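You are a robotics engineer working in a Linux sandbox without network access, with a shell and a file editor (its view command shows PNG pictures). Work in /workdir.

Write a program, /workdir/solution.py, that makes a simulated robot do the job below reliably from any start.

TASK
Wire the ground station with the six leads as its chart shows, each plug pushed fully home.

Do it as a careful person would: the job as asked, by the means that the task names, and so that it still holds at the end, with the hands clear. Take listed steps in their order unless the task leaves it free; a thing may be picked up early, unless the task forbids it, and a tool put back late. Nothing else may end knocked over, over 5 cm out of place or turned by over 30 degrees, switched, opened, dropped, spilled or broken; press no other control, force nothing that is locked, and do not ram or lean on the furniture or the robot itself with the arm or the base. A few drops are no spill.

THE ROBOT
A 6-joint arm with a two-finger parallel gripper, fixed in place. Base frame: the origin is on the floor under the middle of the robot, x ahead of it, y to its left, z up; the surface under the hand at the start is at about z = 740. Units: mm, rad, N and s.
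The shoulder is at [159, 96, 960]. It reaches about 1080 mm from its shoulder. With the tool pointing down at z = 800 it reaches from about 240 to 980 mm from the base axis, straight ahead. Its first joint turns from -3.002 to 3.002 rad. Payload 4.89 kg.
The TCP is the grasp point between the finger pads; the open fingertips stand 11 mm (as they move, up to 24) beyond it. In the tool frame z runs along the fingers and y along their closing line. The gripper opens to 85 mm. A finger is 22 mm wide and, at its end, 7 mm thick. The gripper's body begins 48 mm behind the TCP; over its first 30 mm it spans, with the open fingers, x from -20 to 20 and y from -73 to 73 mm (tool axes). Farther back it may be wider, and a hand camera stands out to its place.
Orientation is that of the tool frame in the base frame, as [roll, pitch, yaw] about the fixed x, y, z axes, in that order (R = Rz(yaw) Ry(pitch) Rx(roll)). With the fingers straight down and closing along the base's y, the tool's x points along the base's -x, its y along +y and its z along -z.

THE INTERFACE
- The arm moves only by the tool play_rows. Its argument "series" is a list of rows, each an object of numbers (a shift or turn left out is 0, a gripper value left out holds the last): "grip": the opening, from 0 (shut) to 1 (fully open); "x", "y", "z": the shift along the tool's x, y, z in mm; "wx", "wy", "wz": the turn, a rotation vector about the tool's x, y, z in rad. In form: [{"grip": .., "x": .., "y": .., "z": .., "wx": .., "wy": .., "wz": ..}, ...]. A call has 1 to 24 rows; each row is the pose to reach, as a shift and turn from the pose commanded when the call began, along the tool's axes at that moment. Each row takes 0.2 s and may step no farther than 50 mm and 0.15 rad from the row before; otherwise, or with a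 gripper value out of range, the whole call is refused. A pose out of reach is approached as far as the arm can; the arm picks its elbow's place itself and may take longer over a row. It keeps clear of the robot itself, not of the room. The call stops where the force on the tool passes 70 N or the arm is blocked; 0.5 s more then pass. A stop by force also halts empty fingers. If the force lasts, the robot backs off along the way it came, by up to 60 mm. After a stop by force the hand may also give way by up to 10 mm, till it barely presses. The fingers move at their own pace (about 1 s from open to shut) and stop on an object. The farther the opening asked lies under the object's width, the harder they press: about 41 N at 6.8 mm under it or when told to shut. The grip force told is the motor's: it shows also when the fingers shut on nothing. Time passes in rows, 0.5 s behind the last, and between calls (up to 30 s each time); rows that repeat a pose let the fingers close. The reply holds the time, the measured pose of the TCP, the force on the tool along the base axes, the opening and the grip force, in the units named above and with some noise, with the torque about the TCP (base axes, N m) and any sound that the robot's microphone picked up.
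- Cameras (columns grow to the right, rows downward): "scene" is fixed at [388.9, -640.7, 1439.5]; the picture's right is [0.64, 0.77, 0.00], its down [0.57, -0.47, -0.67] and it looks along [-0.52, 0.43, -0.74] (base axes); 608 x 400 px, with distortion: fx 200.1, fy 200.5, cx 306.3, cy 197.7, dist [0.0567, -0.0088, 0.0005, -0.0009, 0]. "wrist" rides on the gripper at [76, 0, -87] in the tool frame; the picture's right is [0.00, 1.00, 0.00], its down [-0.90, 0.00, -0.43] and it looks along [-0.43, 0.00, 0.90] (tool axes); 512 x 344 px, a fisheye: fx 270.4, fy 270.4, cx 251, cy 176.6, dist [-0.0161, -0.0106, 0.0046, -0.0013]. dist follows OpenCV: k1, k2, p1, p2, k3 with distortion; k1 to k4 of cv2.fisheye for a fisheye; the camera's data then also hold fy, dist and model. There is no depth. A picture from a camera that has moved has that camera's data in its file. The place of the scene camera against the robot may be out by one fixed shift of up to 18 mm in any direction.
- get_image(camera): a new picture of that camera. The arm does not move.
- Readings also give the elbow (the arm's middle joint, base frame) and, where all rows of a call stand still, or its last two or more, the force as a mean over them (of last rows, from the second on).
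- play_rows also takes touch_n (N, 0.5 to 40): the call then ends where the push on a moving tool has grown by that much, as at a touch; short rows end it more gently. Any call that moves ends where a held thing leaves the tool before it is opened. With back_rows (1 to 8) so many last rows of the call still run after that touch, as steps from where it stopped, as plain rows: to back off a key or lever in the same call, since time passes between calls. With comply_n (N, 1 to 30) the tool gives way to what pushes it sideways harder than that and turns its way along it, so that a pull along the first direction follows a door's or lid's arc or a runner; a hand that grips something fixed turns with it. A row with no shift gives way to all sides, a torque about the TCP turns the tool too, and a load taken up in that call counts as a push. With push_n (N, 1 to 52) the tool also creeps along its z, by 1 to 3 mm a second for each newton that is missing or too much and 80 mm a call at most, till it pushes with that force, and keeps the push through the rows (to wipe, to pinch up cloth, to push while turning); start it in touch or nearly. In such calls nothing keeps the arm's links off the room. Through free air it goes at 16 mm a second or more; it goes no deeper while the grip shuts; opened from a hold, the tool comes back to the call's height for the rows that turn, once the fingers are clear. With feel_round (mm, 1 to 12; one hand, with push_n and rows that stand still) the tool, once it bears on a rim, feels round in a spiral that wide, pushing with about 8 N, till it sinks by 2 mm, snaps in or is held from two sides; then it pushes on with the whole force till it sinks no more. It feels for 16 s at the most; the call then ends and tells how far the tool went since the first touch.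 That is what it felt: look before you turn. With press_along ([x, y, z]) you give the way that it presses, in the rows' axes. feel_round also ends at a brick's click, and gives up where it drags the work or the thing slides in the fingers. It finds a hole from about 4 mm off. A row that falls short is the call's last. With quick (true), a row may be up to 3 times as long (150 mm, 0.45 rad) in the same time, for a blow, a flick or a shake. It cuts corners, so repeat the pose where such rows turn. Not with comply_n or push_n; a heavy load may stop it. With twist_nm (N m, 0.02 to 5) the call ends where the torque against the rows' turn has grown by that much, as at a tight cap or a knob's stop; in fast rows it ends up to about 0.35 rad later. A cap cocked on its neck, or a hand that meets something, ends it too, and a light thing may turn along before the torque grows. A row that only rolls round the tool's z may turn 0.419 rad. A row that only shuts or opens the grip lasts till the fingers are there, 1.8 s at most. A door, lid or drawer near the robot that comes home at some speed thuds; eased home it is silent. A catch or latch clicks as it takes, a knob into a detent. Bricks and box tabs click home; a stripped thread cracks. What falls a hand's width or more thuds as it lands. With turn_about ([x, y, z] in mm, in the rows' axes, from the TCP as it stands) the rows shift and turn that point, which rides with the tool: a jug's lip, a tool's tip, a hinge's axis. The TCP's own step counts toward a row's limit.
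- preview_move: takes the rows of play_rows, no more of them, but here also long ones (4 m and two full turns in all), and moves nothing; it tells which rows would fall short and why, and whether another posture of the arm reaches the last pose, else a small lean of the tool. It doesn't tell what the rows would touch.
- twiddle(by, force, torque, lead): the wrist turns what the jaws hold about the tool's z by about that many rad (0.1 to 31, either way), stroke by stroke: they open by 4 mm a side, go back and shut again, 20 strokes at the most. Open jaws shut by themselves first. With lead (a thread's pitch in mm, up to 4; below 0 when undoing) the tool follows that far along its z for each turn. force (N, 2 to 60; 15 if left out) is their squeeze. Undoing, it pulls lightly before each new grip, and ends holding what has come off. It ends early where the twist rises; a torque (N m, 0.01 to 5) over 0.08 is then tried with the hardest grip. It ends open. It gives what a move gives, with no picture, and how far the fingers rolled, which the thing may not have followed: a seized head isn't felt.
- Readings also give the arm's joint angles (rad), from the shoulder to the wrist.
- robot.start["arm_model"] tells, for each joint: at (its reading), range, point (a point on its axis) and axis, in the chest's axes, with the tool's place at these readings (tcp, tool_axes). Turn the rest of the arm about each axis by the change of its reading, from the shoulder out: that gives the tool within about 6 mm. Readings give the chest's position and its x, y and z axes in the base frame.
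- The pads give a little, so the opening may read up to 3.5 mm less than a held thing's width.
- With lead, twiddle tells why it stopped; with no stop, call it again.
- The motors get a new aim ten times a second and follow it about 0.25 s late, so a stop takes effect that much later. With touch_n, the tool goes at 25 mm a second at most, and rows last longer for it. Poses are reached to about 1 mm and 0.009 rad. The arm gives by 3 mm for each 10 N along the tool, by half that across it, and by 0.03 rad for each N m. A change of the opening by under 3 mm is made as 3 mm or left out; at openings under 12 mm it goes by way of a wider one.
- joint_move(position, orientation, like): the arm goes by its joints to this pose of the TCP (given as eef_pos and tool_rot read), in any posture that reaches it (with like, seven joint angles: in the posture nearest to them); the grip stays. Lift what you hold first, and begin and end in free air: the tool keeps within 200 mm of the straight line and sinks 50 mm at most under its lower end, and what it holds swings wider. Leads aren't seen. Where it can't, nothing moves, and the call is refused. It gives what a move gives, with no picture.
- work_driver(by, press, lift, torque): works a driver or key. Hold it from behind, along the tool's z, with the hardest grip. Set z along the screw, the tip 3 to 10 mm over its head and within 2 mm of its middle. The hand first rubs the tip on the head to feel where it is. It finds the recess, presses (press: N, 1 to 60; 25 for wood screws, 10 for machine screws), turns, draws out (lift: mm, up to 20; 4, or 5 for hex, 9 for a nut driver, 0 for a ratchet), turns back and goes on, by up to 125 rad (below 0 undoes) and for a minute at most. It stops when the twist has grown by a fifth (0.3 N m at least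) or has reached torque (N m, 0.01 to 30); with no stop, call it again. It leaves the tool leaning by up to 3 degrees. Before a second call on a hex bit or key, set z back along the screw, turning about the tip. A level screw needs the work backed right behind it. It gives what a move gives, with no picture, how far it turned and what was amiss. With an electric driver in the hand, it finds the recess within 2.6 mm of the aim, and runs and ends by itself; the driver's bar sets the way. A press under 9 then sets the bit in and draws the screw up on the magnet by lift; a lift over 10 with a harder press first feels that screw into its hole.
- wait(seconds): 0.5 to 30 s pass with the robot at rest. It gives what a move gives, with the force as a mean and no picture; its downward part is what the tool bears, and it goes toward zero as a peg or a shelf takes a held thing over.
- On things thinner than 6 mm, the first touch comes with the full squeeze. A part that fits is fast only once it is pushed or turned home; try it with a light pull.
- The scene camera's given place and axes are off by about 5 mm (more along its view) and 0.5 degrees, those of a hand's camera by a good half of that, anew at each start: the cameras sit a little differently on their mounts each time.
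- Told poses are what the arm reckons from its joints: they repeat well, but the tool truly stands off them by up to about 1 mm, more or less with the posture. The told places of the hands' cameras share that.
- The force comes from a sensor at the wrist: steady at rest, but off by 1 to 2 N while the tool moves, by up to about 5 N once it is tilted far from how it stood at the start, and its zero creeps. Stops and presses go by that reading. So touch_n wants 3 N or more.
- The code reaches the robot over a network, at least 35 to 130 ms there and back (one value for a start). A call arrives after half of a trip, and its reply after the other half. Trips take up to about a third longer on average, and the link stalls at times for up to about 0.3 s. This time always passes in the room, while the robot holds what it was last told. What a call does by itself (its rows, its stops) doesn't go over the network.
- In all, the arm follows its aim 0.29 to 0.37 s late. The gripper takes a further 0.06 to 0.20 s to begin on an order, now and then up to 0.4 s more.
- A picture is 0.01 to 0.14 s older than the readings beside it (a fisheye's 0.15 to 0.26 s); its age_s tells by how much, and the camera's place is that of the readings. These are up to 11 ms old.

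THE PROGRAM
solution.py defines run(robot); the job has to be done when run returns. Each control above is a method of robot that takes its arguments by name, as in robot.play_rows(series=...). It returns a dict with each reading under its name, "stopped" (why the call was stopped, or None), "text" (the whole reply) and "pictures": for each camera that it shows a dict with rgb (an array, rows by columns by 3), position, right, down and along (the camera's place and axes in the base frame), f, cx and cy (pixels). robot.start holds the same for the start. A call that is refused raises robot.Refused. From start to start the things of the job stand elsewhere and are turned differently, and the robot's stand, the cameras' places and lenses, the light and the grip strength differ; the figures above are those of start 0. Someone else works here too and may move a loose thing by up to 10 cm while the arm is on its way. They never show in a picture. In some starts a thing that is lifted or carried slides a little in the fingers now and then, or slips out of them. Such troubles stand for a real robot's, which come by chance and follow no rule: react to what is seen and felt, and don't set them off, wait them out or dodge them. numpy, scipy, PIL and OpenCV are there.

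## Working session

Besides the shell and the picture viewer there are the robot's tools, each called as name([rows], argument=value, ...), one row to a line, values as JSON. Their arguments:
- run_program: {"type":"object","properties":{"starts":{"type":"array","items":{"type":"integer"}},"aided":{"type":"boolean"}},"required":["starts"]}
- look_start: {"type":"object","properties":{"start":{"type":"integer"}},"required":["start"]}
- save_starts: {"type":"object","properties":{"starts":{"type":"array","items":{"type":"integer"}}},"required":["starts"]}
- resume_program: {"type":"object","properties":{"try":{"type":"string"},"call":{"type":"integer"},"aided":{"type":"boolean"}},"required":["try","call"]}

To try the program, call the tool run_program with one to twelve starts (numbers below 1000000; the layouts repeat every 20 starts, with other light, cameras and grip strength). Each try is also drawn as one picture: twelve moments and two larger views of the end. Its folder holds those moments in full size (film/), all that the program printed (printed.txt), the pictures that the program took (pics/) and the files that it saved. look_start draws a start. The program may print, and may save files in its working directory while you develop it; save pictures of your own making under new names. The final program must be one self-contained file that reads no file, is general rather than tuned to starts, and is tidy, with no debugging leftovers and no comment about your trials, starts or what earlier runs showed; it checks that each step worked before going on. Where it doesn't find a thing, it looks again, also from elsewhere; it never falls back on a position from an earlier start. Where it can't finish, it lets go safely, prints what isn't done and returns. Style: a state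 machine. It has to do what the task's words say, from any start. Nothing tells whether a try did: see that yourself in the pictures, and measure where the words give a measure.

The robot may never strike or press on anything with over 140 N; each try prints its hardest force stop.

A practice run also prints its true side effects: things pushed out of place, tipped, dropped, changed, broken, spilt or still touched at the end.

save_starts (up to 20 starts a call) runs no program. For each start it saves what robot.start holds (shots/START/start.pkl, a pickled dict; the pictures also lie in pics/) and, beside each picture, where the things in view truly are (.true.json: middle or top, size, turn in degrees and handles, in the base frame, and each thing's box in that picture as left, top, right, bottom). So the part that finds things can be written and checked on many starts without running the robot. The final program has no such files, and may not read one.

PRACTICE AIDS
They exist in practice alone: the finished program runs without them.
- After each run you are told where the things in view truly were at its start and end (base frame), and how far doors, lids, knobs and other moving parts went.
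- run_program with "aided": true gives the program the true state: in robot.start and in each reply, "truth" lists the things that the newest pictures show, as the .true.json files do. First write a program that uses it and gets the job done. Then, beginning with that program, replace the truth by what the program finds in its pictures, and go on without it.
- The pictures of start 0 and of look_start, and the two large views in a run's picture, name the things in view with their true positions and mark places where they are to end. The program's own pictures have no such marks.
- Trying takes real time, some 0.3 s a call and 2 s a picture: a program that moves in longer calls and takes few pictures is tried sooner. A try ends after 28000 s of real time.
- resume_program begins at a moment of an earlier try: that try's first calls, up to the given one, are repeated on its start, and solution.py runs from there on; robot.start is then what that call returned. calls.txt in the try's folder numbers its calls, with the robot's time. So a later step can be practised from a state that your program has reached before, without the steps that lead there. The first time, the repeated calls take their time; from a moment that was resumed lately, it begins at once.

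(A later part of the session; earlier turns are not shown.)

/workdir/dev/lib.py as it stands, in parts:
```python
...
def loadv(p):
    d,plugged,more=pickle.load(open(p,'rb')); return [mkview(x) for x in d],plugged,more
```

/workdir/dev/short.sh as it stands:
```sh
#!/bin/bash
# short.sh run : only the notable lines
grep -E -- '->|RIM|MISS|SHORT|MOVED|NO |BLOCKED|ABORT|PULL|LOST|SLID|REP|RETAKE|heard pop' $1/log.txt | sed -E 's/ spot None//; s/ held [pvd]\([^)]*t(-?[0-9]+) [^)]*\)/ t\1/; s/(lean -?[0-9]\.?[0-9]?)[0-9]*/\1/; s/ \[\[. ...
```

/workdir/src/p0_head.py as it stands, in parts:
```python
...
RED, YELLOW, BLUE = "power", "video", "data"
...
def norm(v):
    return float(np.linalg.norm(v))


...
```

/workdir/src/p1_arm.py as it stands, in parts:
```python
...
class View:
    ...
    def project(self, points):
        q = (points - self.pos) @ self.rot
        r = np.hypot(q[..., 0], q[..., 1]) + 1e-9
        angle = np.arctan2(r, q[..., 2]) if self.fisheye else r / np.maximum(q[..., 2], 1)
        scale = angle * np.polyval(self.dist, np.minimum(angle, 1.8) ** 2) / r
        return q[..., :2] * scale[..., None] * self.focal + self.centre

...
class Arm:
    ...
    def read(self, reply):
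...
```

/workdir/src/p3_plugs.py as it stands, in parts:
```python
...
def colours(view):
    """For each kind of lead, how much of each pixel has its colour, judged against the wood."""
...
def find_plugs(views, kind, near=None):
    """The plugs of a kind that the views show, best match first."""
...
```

run_program(starts=[53,54,55,56,57,58,59,60,61,62,63,64])

```text
start 53: the program ran to its end; ended at 1085 s after 780 calls; force stops 0; side effects: none; picture: runs/029_start53/film.png
truly, at the start (base frame, mm): power lead middle [572.0, -222.0, 743.0]; power plug middle [688.0, -222.0, 746.0], turned 79.0 degrees; power plug middle [680.0, -266.0, 746.0], turned 79.0 degrees; power lead middle [477.0, -397.0, 743.0]; power plug middle [576.0, -458.0, 746.0], turned 48.0 degrees; power plug middle [546.0, -490.0, 746.0], turned 48.0 degrees; power lead middle [395.0, -477.0, 743.0]; power plug middle [490.0, -542.0, 746.0], turned 45.0 degrees; power plug middle [459.0, -573.0, 746.0], turned 45.0 degrees; video lead middle [544.0, -343.0, 743.0]; video plug middle [646.0, -402.0, 746.0], turned 49.0 degrees; video plug middle [617.0, -436.0, 746.0], turned 49.0 degrees; video lead middle [298.0, -509.0, 743.0]; video plug middle [392.0, -580.0, 746.0], turned 42.0 degrees; video plug middle [359.0, -610.0, 746.0], turned 42.0 degrees; data lead middle [496.0, -270.0, 742.0]
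truly, at the end (base frame, mm): power lead middle [699.0, -498.0, 869.0]; power plug middle [783.0, -394.0, 797.0], turned 45.0 degrees; power plug middle [597.0, -581.0, 797.0], turned -135.0 degrees; power lead middle [655.0, -619.0, 817.0]; power plug middle [639.0, -539.0, 797.0], turned 45.0 degrees; power plug middle [573.0, -605.0, 797.0], turned -135.0 degrees; power lead middle [563.0, -695.0, 840.0]; power plug middle [549.0, -630.0, 797.0], turned -45.0 degrees; power plug middle [468.0, -710.0, 797.0], turned -135.0 degrees; video lead middle [772.0, -461.0, 817.0]; video plug middle [758.0, -420.0, 795.0], turned -45.0 degrees; video plug middle [687.0, -491.0, 794.0], turned -134.0 degrees; video lead middle [574.0, -614.0, 818.0]; video plug middle [663.0, -515.0, 795.0], turned 136.0 degrees; data lead middle [788.0, -443.0, 824.0]; data plug middle [833.0, -344.0, 798.0], turned -135.0 degrees
All six leads are plugged in.

start 54: the program ran to its end; ended at 1225 s after 948 calls; force stops 0; side effects: none; picture: runs/029_start54/film.png
truly, at the start (base frame, mm): power lead middle [444.0, -124.0, 743.0]; power plug middle [551.0, -169.0, 746.0], turned 56.0 degrees; power plug middle [526.0, -206.0, 746.0], turned 56.0 degrees; power lead middle [274.0, -334.0, 745.0]; power plug middle [341.0, -421.0, 746.0], turned 21.0 degrees; power plug middle [306.0, -450.0, 746.0], turned 26.0 degrees; power lead middle [180.0, -413.0, 743.0]; power plug middle [268.0, -489.0, 746.0], turned 38.0 degrees; power plug middle [233.0, -516.0, 746.0], turned 38.0 degrees; video lead middle [290.0, -300.0, 743.0]; video plug middle [407.0, -319.0, 746.0], turned 69.0 degrees; video plug middle [392.0, -360.0, 746.0], turned 70.0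 degrees; video lead middle [117.0, -480.0, 743.0]; video plug middle [171.0, -585.0, 746.0], turned 16.0 degrees; video plug middle [129.0, -598.0, 746.0], turned 16.0 degrees; data lead middle [389.0, -190.0, 742.0]
truly, at the end (base frame, mm): power lead middle [485.0, -426.0, 869.0]; power plug middle [571.0, -323.0, 797.0], turned 45.0 degrees; power plug middle [385.0, -511.0, 797.0], turned -135.0 degrees; power lead middle [438.0, -553.0, 819.0]; power plug middle [427.0, -468.0, 797.0], turned 7.0 degrees; power plug middle [361.0, -535.0, 797.0], turned -135.0 degrees; power lead middle [343.0, -646.0, 849.0]; power plug middle [337.0, -559.0, 797.0], turned -44.0 degrees; power plug middle [256.0, -639.0, 797.0], turned -135.0 degrees; video lead middle [267.0, -312.0, 745.0]; video plug middle [376.0, -330.0, 746.0], turned -110.0 degrees; video plug middle [385.0, -311.0, 746.0], turned -85.0 degrees; video lead middle [560.0, -379.0, 823.0]; video plug middle [475.0, -420.0, 794.0], turned -136.0 degrees; video plug middle [546.0, -349.0, 795.0], turned -135.0 degrees; data lead middle [576.0, -381.0, 824.0]
Not plugged in: RECORDER OUT, MONITOR IN

start 55: the program ran to its end; ended at 1031 s after 730 calls; force stops 0; side effects: none; picture: runs/029_start55/film.png
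truly, at the start (base frame, mm): power lead middle [450.0, -179.0, 742.0]; power plug middle [538.0, -255.0, 746.0], turned 38.0 degrees; power plug middle [503.0, -282.0, 746.0], turned 38.0 degrees; power lead middle [254.0, -401.0, 742.0]; power plug middle [360.0, -448.0, 746.0], turned 55.0 degrees; power plug middle [334.0, -484.0, 746.0], turned 55.0 degrees; power lead middle [255.0, -505.0, 743.0]; power plug middle [352.0, -569.0, 746.0], turned 46.0 degrees; power plug middle [322.0, -600.0, 746.0], turned 46.0 degrees; video lead middle [364.0, -403.0, 743.0]; video plug middle [474.0, -447.0, 746.0], turned 57.0 degrees; video plug middle [450.0, -484.0, 746.0], turned 57.0 degrees; video lead middle [162.0, -522.0, 743.0]; video plug middle [229.0, -620.0, 746.0], turned 24.0 degrees; video plug middle [188.0, -637.0, 746.0], turned 24.0 degrees; data lead middle [434.0, -297.0, 742.0]
truly, at the end (base frame, mm): power lead middle [517.0, -525.0, 867.0]; power plug middle [607.0, -430.0, 797.0], turned 44.0 degrees; power plug middle [420.0, -617.0, 797.0], turned -135.0 degrees; power lead middle [461.0, -643.0, 810.0]; power plug middle [462.0, -574.0, 797.0], turned -45.0 degrees; power plug middle [396.0, -641.0, 797.0], turned -135.0 degrees; power lead middle [377.0, -724.0, 822.0]; power plug middle [372.0, -665.0, 797.0], turned -45.0 degrees; power plug middle [291.0, -745.0, 797.0], turned -135.0 degrees; video lead middle [605.0, -501.0, 834.0]; video plug middle [581.0, -455.0, 795.0], turned -45.0 degrees; video plug middle [511.0, -526.0, 794.0], turned -135.0 degrees; video lead middle [442.0, -672.0, 849.0]; video plug middle [321.0, -716.0, 795.0], turned -135.0 degrees; video plug middle [486.0, -550.0, 795.0], turned -135.0 degrees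; data lead middle [638.0, -489.0, 840.0]
All six leads are plugged in.

start 56: the program ran to its end; ended at 1034 s after 773 calls; force stops 0; side effects: none; picture: runs/029_start56/film.png
truly, at the start (base frame, mm): power lead middle [559.0, -60.0, 742.0]; power plug middle [639.0, -144.0, 746.0], turned 32.0 degrees; power plug middle [601.0, -168.0, 746.0], turned 32.0 degrees; power lead middle [412.0, -375.0, 743.0]; power plug middle [512.0, -435.0, 746.0], turned 48.0 degrees; power plug middle [482.0, -468.0, 746.0], turned 48.0 degrees; power lead middle [259.0, -434.0, 743.0]; power plug middle [374.0, -446.0, 746.0], turned 73.0 degrees; power plug middle [361.0, -488.0, 746.0], turned 73.0 degrees; video lead middle [501.0, -269.0, 743.0]; video plug middle [590.0, -347.0, 746.0], turned 38.0 degrees; video plug middle [555.0, -375.0, 746.0], turned 38.0 degrees; video lead middle [258.0, -524.0, 743.0]; video plug middle [349.0, -600.0, 746.0], turned 40.0 degrees; video plug middle [315.0, -628.0, 746.0], turned 40.0 degrees; data lead middle [526.0, -192.0, 742.0]
truly, at the end (base frame, mm): power lead middle [632.0, -424.0, 871.0]; power plug middle [712.0, -323.0, 797.0], turned 45.0 degrees; power plug middle [526.0, -511.0, 797.0], turned -134.0 degrees; power lead middle [584.0, -548.0, 815.0]; power plug middle [569.0, -468.0, 797.0], turned 45.0 degrees; power plug middle [502.0, -535.0, 797.0], turned -135.0 degrees; power lead middle [490.0, -624.0, 837.0]; power plug middle [478.0, -559.0, 797.0], turned -45.0 degrees; power plug middle [397.0, -639.0, 797.0], turned -135.0 degrees; video lead middle [703.0, -377.0, 845.0]; video plug middle [617.0, -420.0, 795.0], turned -135.0 degrees; video plug middle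 [687.0, -349.0, 795.0], turned -135.0 degrees; video lead middle [515.0, -549.0, 831.0]; video plug middle [427.0, -609.0, 795.0], turned -135.0 degrees; video plug middle [592.0, -444.0, 795.0], turned -134.0 degrees; data lead middle [721.0, -375.0, 821.0]
All six leads are plugged in.

start 57: the program ran to its end; ended at 1041 s after 782 calls; force stops 0; side effects: none; picture: runs/029_start57/film.png
truly, at the start (base frame, mm): power lead middle [539.0, -219.0, 742.0]; power plug middle [622.0, -299.0, 746.0], turned 35.0 degrees; power plug middle [586.0, -324.0, 746.0], turned 35.0 degrees; power lead middle [369.0, -482.0, 743.0]; power plug middle [465.0, -546.0, 746.0], turned 45.0 degrees; power plug middle [435.0, -578.0, 746.0], turned 45.0 degrees; power lead middle [262.0, -575.0, 743.0]; power plug middle [372.0, -613.0, 746.0], turned 60.0 degrees; power plug middle [349.0, -651.0, 746.0], turned 60.0 degrees; video lead middle [496.0, -371.0, 743.0]; video plug middle [545.0, -482.0, 746.0], turned 14.0 degrees; video plug middle [500.0, -485.0, 746.0], turned 16.0 degrees; video lead middle [270.0, -638.0, 743.0]; video plug middle [339.0, -734.0, 746.0], turned 25.0 degrees; video plug middle [299.0, -753.0, 746.0], turned 25.0 degrees; data lead middle [534.0, -350.0, 743.0]
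truly, at the end (base frame, mm): power lead middle [633.0, -570.0, 872.0]; power plug middle [713.0, -465.0, 797.0], turned -45.0 degrees; power plug middle [526.0, -652.0, 797.0], turned -135.0 degrees; power lead middle [575.0, -694.0, 814.0]; power plug middle [568.0, -610.0, 797.0], turned -46.0 degrees; power plug middle [502.0, -676.0, 797.0], turned -136.0 degrees; power lead middle [485.0, -762.0, 816.0]; power plug middle [478.0, -700.0, 797.0], turned -45.0 degrees; power plug middle [397.0, -780.0, 797.0], turned -135.0 degrees; video lead middle [701.0, -570.0, 857.0]; video plug middle [687.0, -491.0, 795.0], turned -45.0 degrees; video plug middle [617.0, -562.0, 795.0], turned 45.0 degrees; video lead middle [547.0, -707.0, 852.0]; video plug middle [592.0, -585.0, 795.0], turned -135.0 degrees; data lead middle [708.0, -519.0, 856.0]; data plug middle [642.0, -536.0, 797.0], turned -135.0 degrees
All six leads are plugged in.

start 58: the program ran to its end; ended at 1873 s after 1410 calls; force stops 0; side effects: none; picture: runs/029_start58/film.png
truly, at the start (base frame, mm): power lead middle [476.0, -165.0, 743.0]; power plug middle [592.0, -172.0, 746.0], turned 75.0 degrees; power plug middle [581.0, -214.0, 746.0], turned 75.0 degrees; power lead middle [309.0, -367.0, 743.0]; power plug middle [410.0, -414.0, 746.0], turned 63.0 degrees; power plug middle [390.0, -454.0, 746.0], turned 63.0 degrees; power lead middle [202.0, -389.0, 743.0]; power plug middle [316.0, -413.0, 746.0], turned 68.0 degrees; power plug middle [299.0, -453.0, 746.0], turned 66.0 degrees; video lead middle [378.0, -322.0, 743.0]; video plug middle [486.0, -370.0, 746.0], turned 55.0 degrees; video plug middle [461.0, -406.0, 746.0], turned 55.0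 degrees; video lead middle [150.0, -383.0, 744.0]; video plug middle [217.0, -480.0, 746.0], turned 28.0 degrees; video plug middle [177.0, -499.0, 746.0], turned 24.0 degrees; data lead middle [408.0, -261.0, 742.0]
truly, at the end (base frame, mm): power lead middle [496.0, -447.0, 806.0]; power plug middle [376.0, -410.0, 746.0], turned 84.0 degrees; power plug middle [455.0, -510.0, 797.0], turned -135.0 degrees; power lead middle [331.0, -625.0, 801.0]; power plug middle [408.0, -559.0, 797.0], turned -46.0 degrees; power plug middle [327.0, -639.0, 797.0], turned -135.0 degrees; power lead middle [500.0, -548.0, 801.0]; power plug middle [498.0, -468.0, 797.0], turned 45.0 degrees; power plug middle [431.0, -535.0, 797.0], turned -135.0 degrees; video lead middle [628.0, -383.0, 822.0]; video plug middle [546.0, -420.0, 795.0], turned -136.0 degrees; video plug middle [616.0, -349.0, 795.0], turned -135.0 degrees; video lead middle [478.0, -567.0, 848.0]; video plug middle [522.0, -444.0, 795.0], turned -136.0 degrees; data lead middle [646.0, -379.0, 817.0]; data plug middle [693.0, -273.0, 797.0], turned -135.0 degrees
Not plugged in: RECEIVER 9V

start 59: the program ran to its end; ended at 973 s after 738 calls; force stops 0; side effects: none; picture: runs/029_start59/film.png
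truly, at the start (base frame, mm): power lead middle [644.0, -102.0, 742.0]; power plug middle [684.0, -211.0, 746.0], turned 9.0 degrees; power plug middle [640.0, -218.0, 746.0], turned 9.0 degrees; power lead middle [393.0, -372.0, 743.0]; power plug middle [502.0, -410.0, 746.0], turned 60.0 degrees; power plug middle [480.0, -448.0, 746.0], turned 60.0 degrees; power lead middle [358.0, -444.0, 743.0]; power plug middle [449.0, -515.0, 746.0], turned 41.0 degrees; power plug middle [416.0, -544.0, 746.0], turned 41.0 degrees; video lead middle [564.0, -278.0, 746.0]; video plug middle [600.0, -389.0, 746.0], turned 7.0 degrees; video plug middle [556.0, -395.0, 746.0], turned 7.0 degrees; video lead middle [332.0, -527.0, 743.0]; video plug middle [402.0, -621.0, 746.0], turned 26.0 degrees; video plug middle [363.0, -641.0, 746.0], turned 26.0 degrees; data lead middle [476.0, -261.0, 742.0]
truly, at the end (base frame, mm): power lead middle [656.0, -452.0, 871.0]; power plug middle [748.0, -359.0, 797.0], turned 46.0 degrees; power plug middle [561.0, -546.0, 797.0], turned -134.0 degrees; power lead middle [620.0, -583.0, 816.0]; power plug middle [604.0, -504.0, 797.0], turned 45.0 degrees; power plug middle [538.0, -570.0, 797.0], turned -135.0 degrees; power lead middle [525.0, -661.0, 847.0]; power plug middle [513.0, -594.0, 797.0], turned -45.0 degrees; power plug middle [433.0, -675.0, 797.0], turned -135.0 degrees; video lead middle [717.0, -467.0, 818.0]; video plug middle [652.0, -456.0, 795.0], turned -45.0 degrees; video plug middle [722.0, -385.0, 795.0], turned 45.0 degrees; video lead middle [551.0, -586.0, 834.0]; video plug middle [462.0, -645.0, 795.0], turned -134.0 degrees; video plug middle [628.0, -479.0, 795.0], turned -135.0 degrees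; data lead middle [752.0, -388.0, 824.0]
All six leads are plugged in.

start 60: the program ran to its end; ended at 1054 s after 759 calls; force stops 0; side effects: none; picture: runs/029_start60/film.png
truly, at the start (base frame, mm): power lead middle [472.0, -187.0, 743.0]; power plug middle [583.0, -222.0, 746.0], turned 62.0 degrees; power plug middle [562.0, -261.0, 746.0], turned 62.0 degrees; power lead middle [273.0, -443.0, 743.0]; power plug middle [382.0, -473.0, 746.0], turned 70.0 degrees; power plug middle [367.0, -515.0, 746.0], turned 70.0 degrees; power lead middle [175.0, -444.0, 743.0]; power plug middle [284.0, -483.0, 746.0], turned 59.0 degrees; power plug middle [262.0, -521.0, 746.0], turned 59.0 degrees; video lead middle [349.0, -299.0, 743.0]; video plug middle [433.0, -381.0, 746.0], turned 35.0 degrees; video plug middle [397.0, -407.0, 746.0], turned 35.0 degrees; video lead middle [102.0, -528.0, 743.0]; video plug middle [207.0, -581.0, 746.0], turned 53.0 degrees; video plug middle [181.0, -616.0, 746.0], turned 53.0 degrees; data lead middle [425.0, -258.0, 742.0]
truly, at the end (base frame, mm): power lead middle [525.0, -466.0, 868.0]; power plug middle [606.0, -359.0, 797.0], turned 45.0 degrees; power plug middle [420.0, -546.0, 797.0], turned -135.0 degrees; power lead middle [476.0, -583.0, 812.0]; power plug middle [462.0, -503.0, 797.0], turned 45.0 degrees; power plug middle [397.0, -570.0, 797.0], turned -135.0 degrees; power lead middle [384.0, -660.0, 836.0]; power plug middle [372.0, -594.0, 797.0], turned -45.0 degrees; power plug middle [291.0, -675.0, 797.0], turned -135.0 degrees; video lead middle [594.0, -411.0, 827.0]; video plug middle [581.0, -384.0, 795.0], turned 45.0 degrees; video plug middle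 [511.0, -455.0, 795.0], turned -135.0 degrees; video lead middle [442.0, -599.0, 854.0]; video plug middle [486.0, -479.0, 795.0], turned -136.0 degrees; data lead middle [614.0, -415.0, 824.0]; data plug middle [658.0, -308.0, 797.0], turned -136.0 degrees
All six leads are plugged in.

start 61: the program ran to its end; ended at 978 s after 731 calls; force stops 0; side effects: none; picture: runs/029_start61/film.png
truly, at the start (base frame, mm): power lead middle [559.0, -223.0, 743.0]; power plug middle [662.0, -277.0, 746.0], turned 51.0 degrees; power plug middle [634.0, -311.0, 746.0], turned 51.0 degrees; power lead middle [354.0, -399.0, 744.0]; power plug middle [421.0, -496.0, 746.0], turned 24.0 degrees; power plug middle [379.0, -510.0, 746.0], turned 26.0 degrees; power lead middle [226.0, -451.0, 743.0]; power plug middle [319.0, -520.0, 746.0], turned 42.0 degrees; power plug middle [287.0, -550.0, 746.0], turned 42.0 degrees; video lead middle [369.0, -353.0, 743.0]; video plug middle [485.0, -379.0, 746.0], turned 67.0 degrees; video plug middle [467.0, -419.0, 746.0], turned 67.0 degrees; video lead middle [208.0, -522.0, 743.0]; video plug middle [287.0, -610.0, 746.0], turned 31.0 degrees; video plug middle [249.0, -633.0, 746.0], turned 31.0 degrees; data lead middle [458.0, -250.0, 742.0]
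truly, at the end (base frame, mm): power lead middle [551.0, -489.0, 868.0]; power plug middle [642.0, -394.0, 797.0], turned 45.0 degrees; power plug middle [456.0, -582.0, 797.0], turned -134.0 degrees; power lead middle [512.0, -619.0, 814.0]; power plug middle [498.0, -539.0, 797.0], turned 45.0 degrees; power plug middle [431.0, -606.0, 797.0], turned -135.0 degrees; power lead middle [415.0, -692.0, 820.0]; power plug middle [407.0, -629.0, 797.0], turned -45.0 degrees; power plug middle [327.0, -710.0, 797.0], turned -135.0 degrees; video lead middle [630.0, -494.0, 816.0]; video plug middle [616.0, -420.0, 795.0], turned -45.0 degrees; video plug middle [546.0, -491.0, 795.0], turned -135.0 degrees; video lead middle [476.0, -637.0, 852.0]; video plug middle [356.0, -680.0, 795.0], turned -135.0 degrees; video plug middle [522.0, -515.0, 795.0], turned -135.0 degrees; data lead middle [646.0, -455.0, 832.0]
All six leads are plugged in.

start 62: the program ran to its end; ended at 987 s after 731 calls; force stops 0; side effects: none; picture: runs/029_start62/film.png
truly, at the start (base frame, mm): power lead middle [718.0, -121.0, 743.0]; power plug middle [801.0, -201.0, 746.0], turned 35.0 degrees; power plug middle [765.0, -227.0, 746.0], turned 35.0 degrees; power lead middle [493.0, -434.0, 743.0]; power plug middle [601.0, -476.0, 746.0], turned 58.0 degrees; power plug middle [578.0, -514.0, 746.0], turned 58.0 degrees; power lead middle [350.0, -451.0, 744.0]; power plug middle [465.0, -459.0, 746.0], turned 75.0 degrees; power plug middle [456.0, -494.0, 746.0], turned 79.0 degrees; video lead middle [527.0, -372.0, 743.0]; video plug middle [642.0, -397.0, 746.0], turned 67.0 degrees; video plug middle [625.0, -438.0, 746.0], turned 67.0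 degrees; video lead middle [350.0, -501.0, 744.0]; video plug middle [415.0, -598.0, 746.0], turned 23.0 degrees; video plug middle [375.0, -618.0, 746.0], turned 23.0 degrees; data lead middle [632.0, -281.0, 742.0]
truly, at the end (base frame, mm): power lead middle [746.0, -470.0, 868.0]; power plug middle [819.0, -359.0, 797.0], turned -45.0 degrees; power plug middle [632.0, -546.0, 797.0], turned -135.0 degrees; power lead middle [596.0, -660.0, 839.0]; power plug middle [584.0, -594.0, 797.0], turned -46.0 degrees; power plug middle [503.0, -675.0, 797.0], turned -135.0 degrees; power lead middle [679.0, -588.0, 809.0]; power plug middle [674.0, -503.0, 797.0], turned 46.0 degrees; power plug middle [608.0, -570.0, 797.0], turned -135.0 degrees; video lead middle [804.0, -423.0, 824.0]; video plug middle [723.0, -455.0, 795.0], turned -135.0 degrees; video plug middle [793.0, -385.0, 795.0], turned -135.0 degrees; video lead middle [653.0, -600.0, 858.0]; video plug middle [533.0, -645.0, 795.0], turned -134.0 degrees; video plug middle [698.0, -479.0, 795.0], turned -135.0 degrees; data lead middle [823.0, -417.0, 824.0]
All six leads are plugged in.

start 63: the program ran to its end; ended at 973 s after 729 calls; force stops 0; side effects: none; picture: runs/029_start63/film.png
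truly, at the start (base frame, mm): power lead middle [542.0, -127.0, 743.0]; power plug middle [636.0, -195.0, 746.0], turned 43.0 degrees; power plug middle [604.0, -225.0, 746.0], turned 43.0 degrees; power lead middle [388.0, -398.0, 743.0]; power plug middle [467.0, -482.0, 746.0], turned 32.0 degrees; power plug middle [430.0, -506.0, 746.0], turned 32.0 degrees; power lead middle [248.0, -406.0, 742.0]; power plug middle [347.0, -467.0, 746.0], turned 47.0 degrees; power plug middle [317.0, -499.0, 746.0], turned 47.0 degrees; video lead middle [458.0, -321.0, 743.0]; video plug middle [549.0, -402.0, 746.0], turned 26.0 degrees; video plug middle [509.0, -421.0, 746.0], turned 26.0 degrees; video lead middle [229.0, -552.0, 743.0]; video plug middle [306.0, -641.0, 746.0], turned 30.0 degrees; video plug middle [268.0, -663.0, 746.0], turned 30.0 degrees; data lead middle [442.0, -238.0, 742.0]
truly, at the end (base frame, mm): power lead middle [605.0, -467.0, 865.0]; power plug middle [677.0, -359.0, 797.0], turned 45.0 degrees; power plug middle [491.0, -546.0, 797.0], turned -134.0 degrees; power lead middle [549.0, -583.0, 818.0]; power plug middle [533.0, -503.0, 797.0], turned 45.0 degrees; power plug middle [467.0, -570.0, 797.0], turned -135.0 degrees; power lead middle [455.0, -660.0, 846.0]; power plug middle [443.0, -594.0, 797.0], turned -45.0 degrees; power plug middle [362.0, -675.0, 797.0], turned -135.0 degrees; video lead middle [672.0, -408.0, 823.0]; video plug middle [581.0, -455.0, 795.0], turned -135.0 degrees; video plug middle [652.0, -385.0, 794.0], turned -135.0 degrees; video lead middle [468.0, -577.0, 817.0]; video plug middle [557.0, -479.0, 795.0], turned 135.0 degrees; data lead middle [684.0, -417.0, 831.0]; data plug middle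 [728.0, -308.0, 797.0], turned -135.0 degrees
All six leads are plugged in.

start 64: the program ran to its end; ended at 998 s after 739 calls; force stops 0; side effects: none; picture: runs/029_start64/film.png
truly, at the start (base frame, mm): power lead middle [477.0, -188.0, 743.0]; power plug middle [582.0, -237.0, 746.0], turned 54.0 degrees; power plug middle [556.0, -273.0, 746.0], turned 54.0 degrees; power lead middle [265.0, -341.0, 743.0]; power plug middle [360.0, -407.0, 746.0], turned 45.0 degrees; power plug middle [329.0, -438.0, 746.0], turned 45.0 degrees; power lead middle [257.0, -412.0, 743.0]; power plug middle [332.0, -504.0, 746.0], turned 14.0 degrees; power plug middle [289.0, -515.0, 746.0], turned 14.0 degrees; video lead middle [315.0, -394.0, 744.0]; video plug middle [415.0, -455.0, 746.0], turned 46.0 degrees; video plug middle [384.0, -486.0, 746.0], turned 46.0 degrees; video lead middle [131.0, -464.0, 743.0]; video plug middle [190.0, -567.0, 746.0], turned 19.0 degrees; video plug middle [148.0, -581.0, 746.0], turned 19.0 degrees; data lead middle [377.0, -327.0, 742.0]
truly, at the end (base frame, mm): power lead middle [525.0, -465.0, 869.0]; power plug middle [607.0, -359.0, 797.0], turned 45.0 degrees; power plug middle [420.0, -546.0, 797.0], turned -135.0 degrees; power lead middle [481.0, -578.0, 819.0]; power plug middle [462.0, -503.0, 797.0], turned 45.0 degrees; power plug middle [396.0, -570.0, 797.0], turned -136.0 degrees; power lead middle [374.0, -679.0, 850.0]; power plug middle [372.0, -594.0, 797.0], turned -44.0 degrees; power plug middle [291.0, -675.0, 797.0], turned -135.0 degrees; video lead middle [589.0, -426.0, 823.0]; video plug middle [511.0, -455.0, 794.0], turned -135.0 degrees; video plug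 middle [581.0, -384.0, 795.0], turned -135.0 degrees; video lead middle [439.0, -600.0, 859.0]; video plug middle [486.0, -479.0, 795.0], turned -134.0 degrees; data lead middle [609.0, -412.0, 812.0]; data plug middle [658.0, -308.0, 797.0], turned -136.0 degrees
All six leads are plugged in.
```

```bash
cd /workdir; for s in 53 55 56 57 59 60 61 62 63 64; do echo "== $s:" $(dev/short.sh runs/029_start$s 60 | grep -v -- '-> ' | tr '\n' ';') ; done; echo == 54; dev/short.sh runs/029_start54 150 | awk '$1>500'; echo == 58;  dev/short.sh runs/029_start58 150
```

```text
== 53:
== 55:
== 56: 150 SLID;992 RIM 14.3;
== 57: 564 RIM 15.3;570 RIM 15.2;
== 59: 98 RIM 9.6;106 RIM 9.6;
== 60: 592 RIM 14.7;599 RIM 14.3;928 RIM 15.0;936 RIM 14.9;
== 61:
== 62:
== 63:
== 64: 643 RIM 13.7;
== 54
509 RIM 10.8
516 RIM 10.8
554 -> RECORDER IN v(-101.8 -538.7 6.0 h-29 t-0 r0 m0.78) t-36 w 12.0 28.0 cost 0.0 lean 0
650 -> RECEIVER OUT v(-109.2 -195.8 8.2 h-132 t9 r6 m0.77) t-36 w 12.0 28.0 cost 0.0 lean 0
720 -> POWER 9V p(-116.3 -20.5 6.0 h11 t-0 r0 m0.81) t-36 w 12.0 28.0 cost 0.4 lean 0
811 -> RECEIVER 9V p(-105.0 -214.8 7.7 h-140 t5 r4 m0.74) t-36 w 12.0 28.0 cost 0.0 lean 0
877 -> MONITOR IN v(-129.2 -244.8 6.0 h75 t-0 r0 m0.64) t-36 w 12.0 28.0 cost 5.4 lean 0
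899 SHORT
923 -> MONITOR IN v(-130.4 -245.2 8.7 h75 t2 r-65 m0.65) t-36 w 12.0 28.0 cost 5.2 lean 0
944 SHORT
968 -> MONITOR IN v(-130.4 -245.7 8.2 h76 t-1 r23 m0.62) t-36 w 12.0 28.0 cost 5.3 lean 0
987 SHORT
1012 -> MONITOR IN v(-130.6 -247.4 8.4 h77 t-4 r26 m0.56) spot v(-180.0 -247.4 6.0 h68 t-0 r0 m0.00) t10 w 12.0 28.0 cost 11.6 lean None
1029 SHORT
1053 -> MONITOR IN v(-129.3 -245.6 6.0 h75 t-0 r0 m0.65) spot v(-180.0 -245.6 6.0 h68 t-0 r0 m0.00) t10 w 12.0 28.0 cost 12.3 lean None
1075 SHORT
1099 -> MONITOR IN v(-130.4 -246.9 8.6 h76 t-1 r26 m0.60) spot v(-180.0 -246.9 6.0 h68 t-0 r0 m0.00) t10 w 12.0 28.0 cost 11.1 lean None
1118 SHORT
1142 -> MONITOR IN v(-108.9 -254.7 6.6 h43 t-10 r9 m0.69) spot v(-145.0 -194.7 6.0 h45 t-0 r0 m0.00) t25 w 12.0 28.0 cost 14.3 lean None
1197 -> MONITOR IN v(-203.3 -256.0 2.8 h-140 t4 r-8 m0.62) t-41 w 12.0 28.0 cost 1.8 lean 0
1218 MISS 57
1223 ABORT
== 58
53 -> MODEM USB d(-122.9 -116.5 4.0 h30 t-0 r0 m0.87) t-36 w 16.0 32.0 cost 0.7 lean 0
109 RIM 8.7
118 RIM 8.8
156 -> RECORDER USB d(-131.6 -132.4 4.0 h-179 t-0 r0 m0.87) t-32 w 16.0 32.0 cost 1.0 lean 0
228 -> MONITOR 12V p(-87.0 -342.3 6.0 h18 t-0 r0 m0.79) t-36 w 12.0 28.0 cost 0.0 lean 0
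317 -> POWER 12V p(-92.1 -548.7 12.1 h172 t33 r21 m0.88) t-36 w 12.0 28.0 cost 0.0 lean 0
386 -> POWER 5V p(-151.7 -405.8 6.0 h20 t-0 r0 m0.75) t-36 w 12.0 28.0 cost 0.0 lean 0
477 -> RECORDER 5V p(-119.8 -391.3 8.4 h-148 t14 r9 m0.75) t-36 w 12.0 28.0 cost 0.0 lean 0
551 -> RECORDER IN v(-82.0 -215.8 7.6 h11 t-3 r-3 m0.86) t-36 w 12.0 28.0 cost 0.0 lean 0
615 RIM 14.0
623 RIM 13.5
631 RIM 14.1
638 RIM 14.0
647 RIM 14.0
692 -> RECEIVER OUT v(-127.1 -175.3 9.4 h-167 t12 r12 m0.85) t-36 w 12.0 28.0 cost 0.0 lean 0
764 -> POWER 9V p(-121.2 -38.4 6.0 h30 t-0 r0 m0.87) t-36 w 12.0 28.0 cost 0.0 lean 0
856 -> RECEIVER 9V p(-112.1 -288.9 6.7 h-141 t5 r20 m0.73) t-36 w 12.0 28.0 cost 0.0 lean 0
871 MOVED 38 p(-111.0 -288.1 6.7 h-141 t5 r20 m0.40)
889 -> RECEIVER 9V p(-111.8 -288.6 6.9 h-141 t6 r8 m0.68) t-36 w 12.0 28.0 cost 0.5 lean 0
907 MOVED 40 p(-111.5 -288.6 6.9 h-140 t6 r8 m0.43)
925 -> RECEIVER 9V p(-111.9 -288.9 7.1 h-141 t5 r3 m0.68) t-32 w 12.0 28.0 cost 0.8 lean 0
941 MOVED 42 p(-111.2 -288.4 7.1 h-141 t5 r3 m0.46)
959 -> RECEIVER 9V p(-111.9 -288.9 7.1 h-141 t5 r9 m0.69) spot p(-180.0 -396.0 6.0 h-158 t-0 r0 m0.00) t-10 w 12.0 28.0 cost 8.5 lean None
1020 RETAKE POWER 9V
1037      heard pop [ -19. -337.   91.]
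1094 -> RECEIVER 9V p(-121.8 -319.5 6.0 h-139 t-0 r0 m0.75) t-36 w 12.0 28.0 cost 0.0 lean 0
1109 MOVED 48 p(-116.7 -315.0 6.0 h-140 t-0 r0 m0.37)
1127 -> RECEIVER 9V p(-121.3 -319.0 6.0 h-140 t-0 r0 m0.66) t-32 w 12.0 28.0 cost 0.5 lean 0
1145 MOVED 50 p(-120.1 -317.6 6.0 h-140 t-0 r0 m0.42)
1163 -> RECEIVER 9V p(-121.3 -318.9 6.0 h-140 t-0 r0 m0.64) t-36 w 12.0 28.0 cost 1.4 lean 0
1180 MOVED 52 p(-120.7 -318.4 6.0 h-139 t-0 r0 m0.42)
1198 -> RECEIVER 9V p(-121.5 -319.2 6.0 h-139 t-0 r0 m0.65) spot p(-180.0 -396.0 6.0 h-158 t-0 r0 m0.00) t-10 w 12.0 28.0 cost 8.1 lean None
1250 RETAKE POWER 9V
1266      heard pop [ -19. -337.   92.]
1323 -> RECEIVER 9V p(-123.3 -321.8 6.0 h-139 t-0 r0 m0.73) t-36 w 12.0 28.0 cost 0.0 lean 0
1338 MOVED 58 p(-119.6 -318.2 6.0 h-140 t-0 r0 m0.38)
1356 -> RECEIVER 9V p(-122.9 -321.3 6.0 h-140 t-0 r0 m0.66) t-36 w 12.0 28.0 cost 0.5 lean 0
1373 MOVED 60 p(-122.7 -321.1 6.0 h-140 t-0 r0 m0.43)
1391 -> RECEIVER 9V p(-123.2 -321.7 6.0 h-140 t-0 r0 m0.65) t-36 w 12.0 28.0 cost 0.8 lean 0
1406 MOVED 62 p(-118.0 -316.7 6.0 h-139 t-0 r0 m0.34)
1425 -> RECEIVER 9V p(-123.1 -321.4 6.0 h-140 t-0 r0 m0.64) spot p(-180.0 -396.0 6.0 h-158 t-0 r0 m0.00) t-10 w 12.0 28.0 cost 9.4 lean None
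1482 RETAKE POWER 9V
1498      heard pop [ -19. -336.   91.]
1556 -> MONITOR IN v(-193.3 -483.0 6.0 h-11 t-0 r0 m0.84) t-36 w 12.0 28.0 cost 0.0 lean 0
1580 MOVED 68 v(-193.5 -482.5 6.0 h-10 t-0 r0 m0.62)
1605 -> MONITOR IN v(-209.9 -522.7 6.0 h-20 t-0 r0 m0.62) t-32 w 12.0 28.0 cost 0.7 lean 0
1605 NO WAY
1636 -> MONITOR IN v(-193.8 -482.8 6.0 h-11 t-0 r0 m0.81) t-36 w 12.0 28.0 cost 0.8 lean 0
1668 MOVED 71 v(-193.9 -482.8 6.0 h-11 t-0 r0 m0.60)
1694 -> MONITOR IN v(-194.5 -482.7 6.0 h-11 t-0 r0 m0.73) t-32 w 12.0 28.0 cost 0.4 lean 0
1793 -> RECORDER OUT v(-101.0 -459.4 12.1 h176 t27 r35 m0.87) t-36 w 12.0 28.0 cost 0.0 lean 0
```

```bash
cd /workdir && S=2.4 W=66 python3 dev/hv.py runs/029_start58 38:01 48:01 68:01 71:01; cp view/a.png view/b.png; grep -E 'survey|near|held' runs/029_start54/log.txt | awk '$1>530 && $1<930' | grep -v -- '->' | cut -c1-100
```

```text
554 survey 25 n 7 scene 13
579   near 26 6 v(-100.7 -538.5 6.0 h-28 t-0 r0 m0.85) [1.1 0.2 0. ]
588    held 27 11.9 slide 1.0
611    held 28 11.9 slide -1.0
650 survey 29 n 7 scene 15
666   near 30 8 v(-109.1 -196.1 8.5 h-131 t9 r5 m0.81) [ 0.1 -0.4  0.3]
675    held 31 11.9 slide 0.75
682    held 32 11.9 slide 0.75
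720 survey 33 n 7 scene 17
742   near 34 6 p(-115.9 -20.2 6.0 h11 t-0 r0 m0.86) [0.3 0.3 0. ]
752    held 35 11.9 slide 0.0
775    held 36 11.9 slide -0.75
811 survey 37 n 7 scene 19
825   near 38 8 p(-105.0 -214.9 7.9 h-140 t5 r5 m0.76) [ 0.  -0.1  0.2]
835    held 39 11.9 slide -0.25
841    held 40 11.9 slide 0.75
877 survey 41 n 7 scene 21
894   near 42 8 v(-129.6 -243.8 7.9 h76 t-1 r26 m0.73) [-0.4  1.   1.9]
923 survey 43 n 7 scene 22
```

View /workdir/view/b.png

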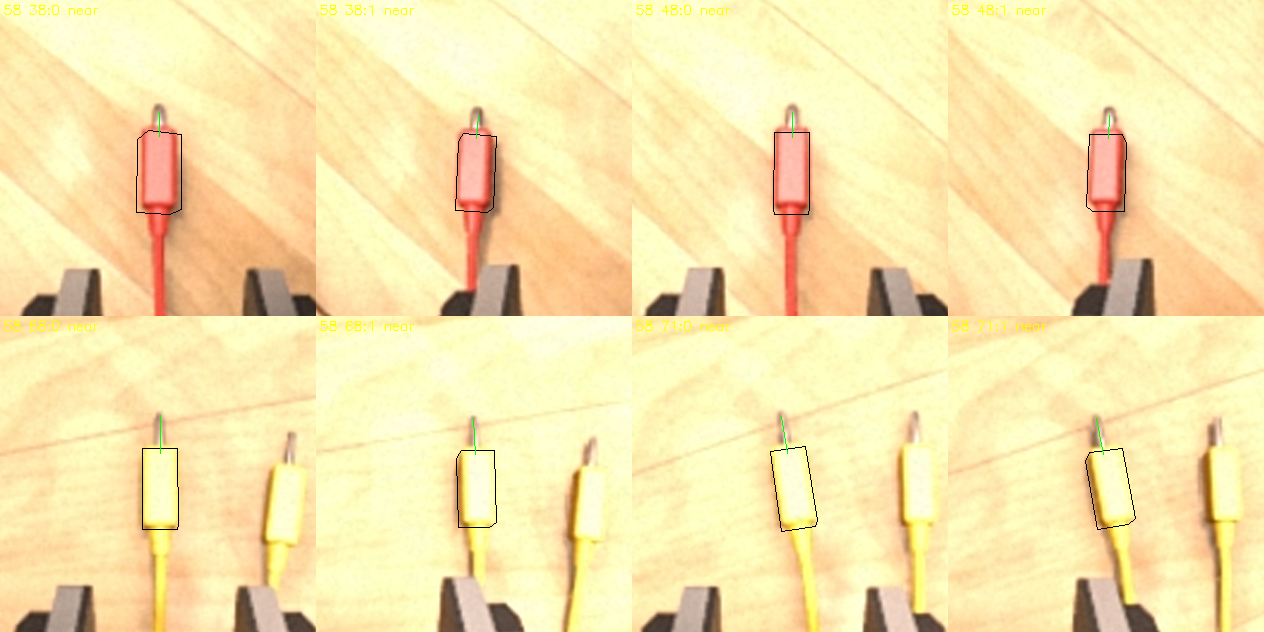

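```bash
cd /workdir && C=2 python3 dev/top.py runs/029_start54 1 9 25 41; cp view/a.png view/b.png; S=2.4 W=66 python3 dev/hv.py runs/029_start54 42:01 46:0 48:0 54:01 56:0 57:0; awk '$1>870' runs/029_start54/log.txt | grep -E 'down|near|shut' | cut -c1-120
```

```text
894   near 42 8 v(-129.6 -243.8 7.9 h76 t-1 r26 m0.73) [-0.4  1.   1.9]
899   down True [-0.4 -2.5  1. ] [-0.1 -1.5  5.7]
939   near 44 8 v(-129.9 -244.1 8.1 h75 t-1 r-66 m0.72) [ 0.5  1.1 -0.6]
944   down True [-0.1 -2.4  1.2] [ 0.3 -2.1  8.1]
983   near 46 8 v(-129.6 -244.0 6.0 h75 t-0 r0 m0.72) [ 0.8  1.8 -2.2]
987   down True [-0.8 -2.8  1.2] [ 0.3 -2.5  9.3]
1025   near 48 8 v(-129.6 -244.2 7.9 h75 t-1 r19 m0.72) [ 0.9  3.2 -0.4]
1029   down True [-0.3 -0.   1.8] [-0.3  0.1  7.3]
1070   near 50 8 v(-129.4 -245.7 6.4 h75 t5 r16 m0.66) [-0.1 -0.   0.4]
1075   down True [-0.4 -0.1  2. ] [0.2 0.8 8.3]
1114   near 52 8 v(-129.4 -245.0 6.8 h75 t6 r19 m0.70) [ 1.   2.  -1.7]
1118   down True [-1.1  0.5  2.3] [1.  0.6 8.3]
1161   near 54 9 v(-107.9 -253.7 7.4 h44 t-12 r28 m0.75) [1.  1.  0.8]
1166   down False [-0.2 -0.9  1. ] [-0.3  0.  -0.1]
1169   shut 12.2 [-0.2 -0.8  1.1] [-0.3  0.  -0.1]
1210   near 56 9 v(-205.7 -258.2 2.6 h-140 t5 r3 m0.62) [-2.4 -2.2 -0.2]
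1215   down False [-0.9  0.  -0. ] [-0.2 -0.7 -0.1]
1218   shut 4.4 [-1.1 -0.   0.1] [-0.2 -0.7 -0. ]
```

View /workdir/view/b.png

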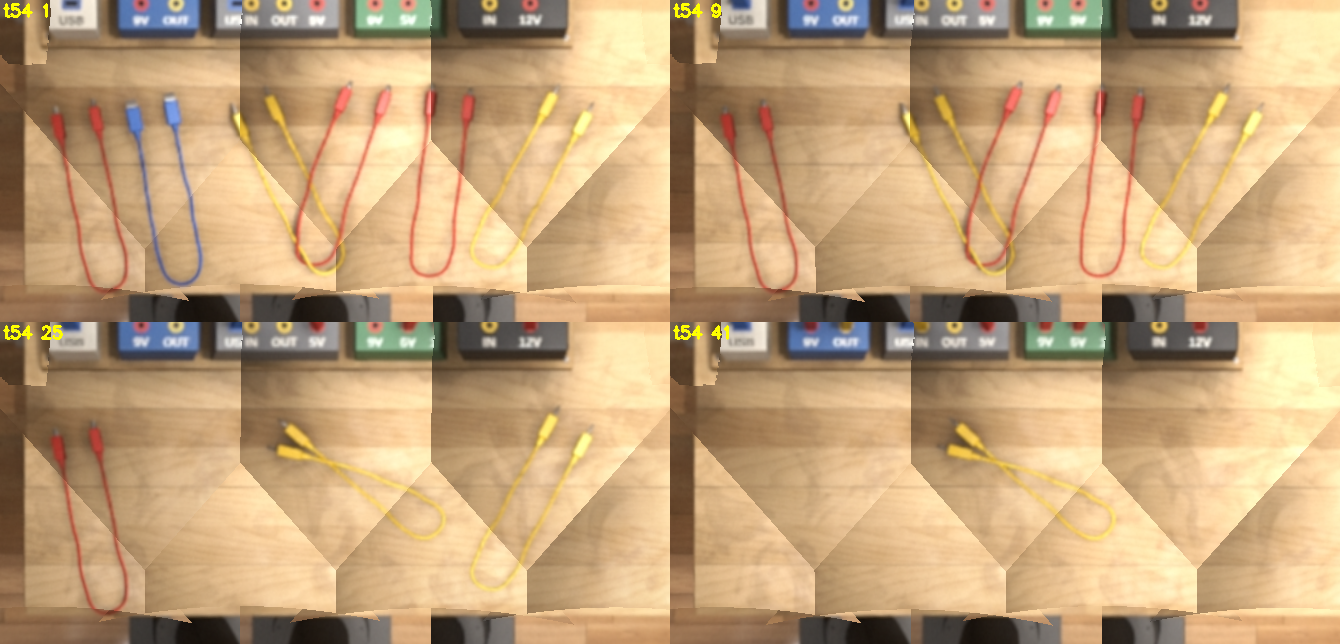

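View /workdir/view/a.png

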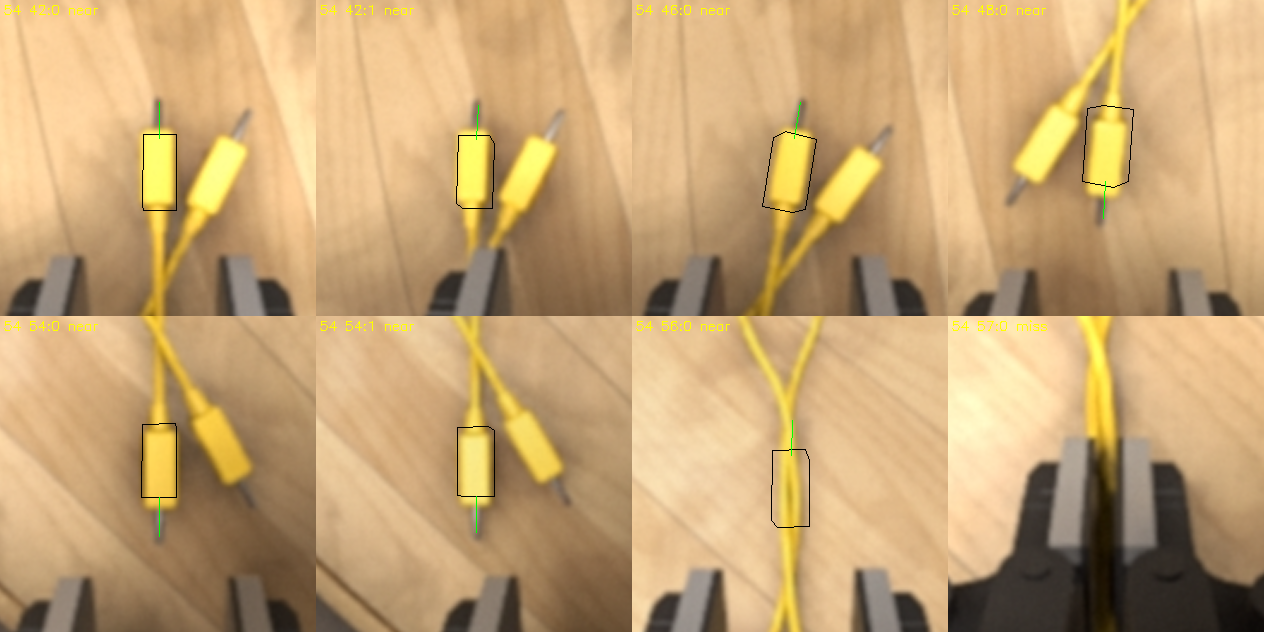

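```bash
cd /workdir && cat dev/lib.py dev/t27.py; cat > dev/t28.py <<'E'
exec(open('/workdir/dev/lib.py').read())
import time
for a in sys.argv[1:]:
    run,ns=a.split(':'); V=[]
    for n in ns.split('+'): V+=loadv(glob.glob(f'runs/{run}/v{int(n):03d}_*.pkl')[0])[0]
    for k in (YELLOW,RED,BLUE):
        t=time.time(); print(a,[p for p in find_plugs(V,k) if p.pos[2]<45],'%.1fs'%(time.time()-t))
E
python3 dev/t28.py 029_start54:41 029_start54:41+42 029_start54:43 029_start54:43+44 029_start54:45 029_start54:55 029_start54:55+56 029_start54:25
```

```text
import glob,pickle,sys,time,json,os
exec(''.join(open(f).read() for f in sorted(glob.glob('/workdir/src/p*.py'))))
np.set_printoptions(precision=1,suppress=True,linewidth=200)
def mkview(d):
    v=View.__new__(View); v.__dict__.update(d); v.fisheye=True; v.colours=None; return v
def load(p): return [mkview(d) for d in pickle.load(open(p,'rb'))]
def draw(v,plugs,scale=1):
    im=cv2.resize(np.ascontiguousarray(v.rgb[...,::-1]),None,fx=scale,fy=scale,interpolation=cv2.INTER_CUBIC)
    for p in plugs:
        h=np.array([BODY,WIDTH[p.kind],THICKNESS[p.kind]])/2
        C=np.array(list(itertools.product((-1,1),repeat=3)))*h@p.rot.T+p.pos
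        f=lambda P:((v.project(P)+0.5)*scale-0.5).round().astype(np.int32)
        cv2.polylines(im,[cv2.convexHull(f(C))],True,(0,0,0) if p.kind!=BLUE else (255,255,255),1)
        cv2.line(im,f(p.along(13)).tolist(),f(p.along(13+PIN[p.kind])).tolist(),(0,255,0),1)
    return im
def truth(v):
    T=v.truth['things'] if isinstance(v.truth,dict) else v.truth; out=[]
    for t in T:
        if 'plug' in t['name']:
            k=t['name'].split()[0]; c=(np.array(t['centre'])-v.frame[0])@v.frame[1]; h=math.radians(t['yaw']-90)-heading_of(v.frame[1][:,0])
            out.append((k,c,wrap(h),t.get('tilt')))
    return out
class FakeRobot:
    class Refused(Exception): pass
    def __init__(s,start): s.start=pickle.load(open(f'/workdir/shots/{start%20}/start.pkl','rb'))
    def preview_move(s,series): return {'text':'every row is in reach'}
def loadv(p):
    d,plugged,more=pickle.load(open(p,'rb')); return [mkview(x) for x in d],plugged,more
# offline: run choose on saved surveys.  args run:n ...
exec(open('/workdir/dev/lib.py').read())
for a in sys.argv[1:]:
    run,n=a.split(':'); V,pl,_=loadv(glob.glob(f'runs/{run}/v{int(n):03d}_*')[0]); s=int(run.split('start')[1])
    R=FakeRobot(s); j=Job(R); j.log=lambda *a:print(*[str(x) for x in a]); j.arm.use_frame(*V[0].frame); j.views=V; j.arm.aim=V[-1].hand[0]
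    j.plugged={n:None for n in pl}
    if os.environ.get('ONLY'): j.tries={l:(0 if os.environ['ONLY'] in l else 99) for l in CHART}
    t=time.time(); print(a,j.choose().__name__,'%.1fs'%(time.time()-t))
029_start54:41 [v(-129.2 -244.8 6.0 h75 t-0 r0 m0.64), v(-111.6 -253.3 6.2 h46 t-9 r37 m0.56)] 3.8s
029_start54:41 [] 1.7s
029_start54:41 [] 2.9s
029_start54:41+42 [v(-129.6 -243.8 7.9 h76 t-1 r25 m0.74), v(-110.9 -252.8 5.9 h47 t-10 r-16 m0.67)] 6.8s
029_start54:41+42 [] 2.3s
029_start54:41+42 [] 5.3s
029_start54:43 [v(-130.4 -245.2 8.7 h75 t2 r-65 m0.65)] 3.2s
029_start54:43 [] 0.7s
029_start54:43 [] 1.7s
029_start54:43+44 [v(-129.9 -244.1 8.1 h75 t-1 r24 m0.72), v(-110.4 -252.6 6.4 h47 t-11 r72 m0.67)] 4.2s
029_start54:43+44 [] 1.9s
029_start54:43+44 [] 3.8s
029_start54:45 [v(-130.4 -245.7 8.2 h76 t-1 r23 m0.62)] 2.6s
029_start54:45 [] 0.7s
029_start54:45 [] 1.7s
029_start54:55 [v(-203.3 -256.0 2.8 h-140 t4 r-8 m0.62)] 4.3s
029_start54:55 [] 1.3s
029_start54:55 [] 2.2s
029_start54:55+56 [v(-199.1 -252.5 1.8 h42 t4 r-2 m0.63)] 7.2s
029_start54:55+56 [] 1.9s
029_start54:55+56 [] 2.2s
029_start54:25 [v(-101.8 -538.7 6.0 h-29 t-0 r0 m0.78), v(-122.7 -577.4 6.0 h-29 t-0 r0 m0.76), v(-129.4 -245.7 6.0 h77 t-0 r0 m0.58)] 4.6s
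029_start54:25 [p(-124.6 22.7 6.0 h11 t-0 r0 m0.83), p(-116.3 -20.6 6.0 h11 t-0 r0 m0.83)] 1.1s
029_start54:25 [] 3.7s
```

```bash
cd /workdir && cat > dev/cm.py <<'E'
# cm.py run:n:kind:x,y ... : crops of picture and colour map round a place, for the three nearest views
exec(open('/workdir/dev/lib.py').read())
rows=[]
for a in sys.argv[1:]:
    run,n,kind,at=a.split(':'); V=loadv(glob.glob(f'runs/{run}/v{int(n):03d}_*.pkl')[0])[0]; P=np.r_[eval(at),6.]
    kind={'r':RED,'y':YELLOW,'b':BLUE}[kind]; ims=[]
    for v in (sorted(V,key=lambda v:norm(v.pos-P))*3)[:3]:
        c=v.project(P).round().astype(int); w=int(50*v.focal[0]/norm(v.pos-P))
        for im in (v.rgb[...,::-1],np.dstack([(colours(v)[kind]*255).astype(np.uint8)]*3)):
            im=cv2.copyMakeBorder(np.ascontiguousarray(im),w,w,w,w,cv2.BORDER_CONSTANT)[c[1]:c[1]+2*w,c[0]:c[0]+2*w]
            ims.append(cv2.resize(im,(210,210),interpolation=cv2.INTER_NEAREST))
    rows.append(np.hstack(ims))
cv2.imwrite('view/a.png',np.vstack(rows))
E
python3 dev/cm.py 029_start54:41:y:-120,-250 029_start54:55:y:-165,-220 029_start54:42:y:-120,-250 029_start58:38:r:-112,-289 029_start58:68:y:-193,-483
```

```text
(no output)
```

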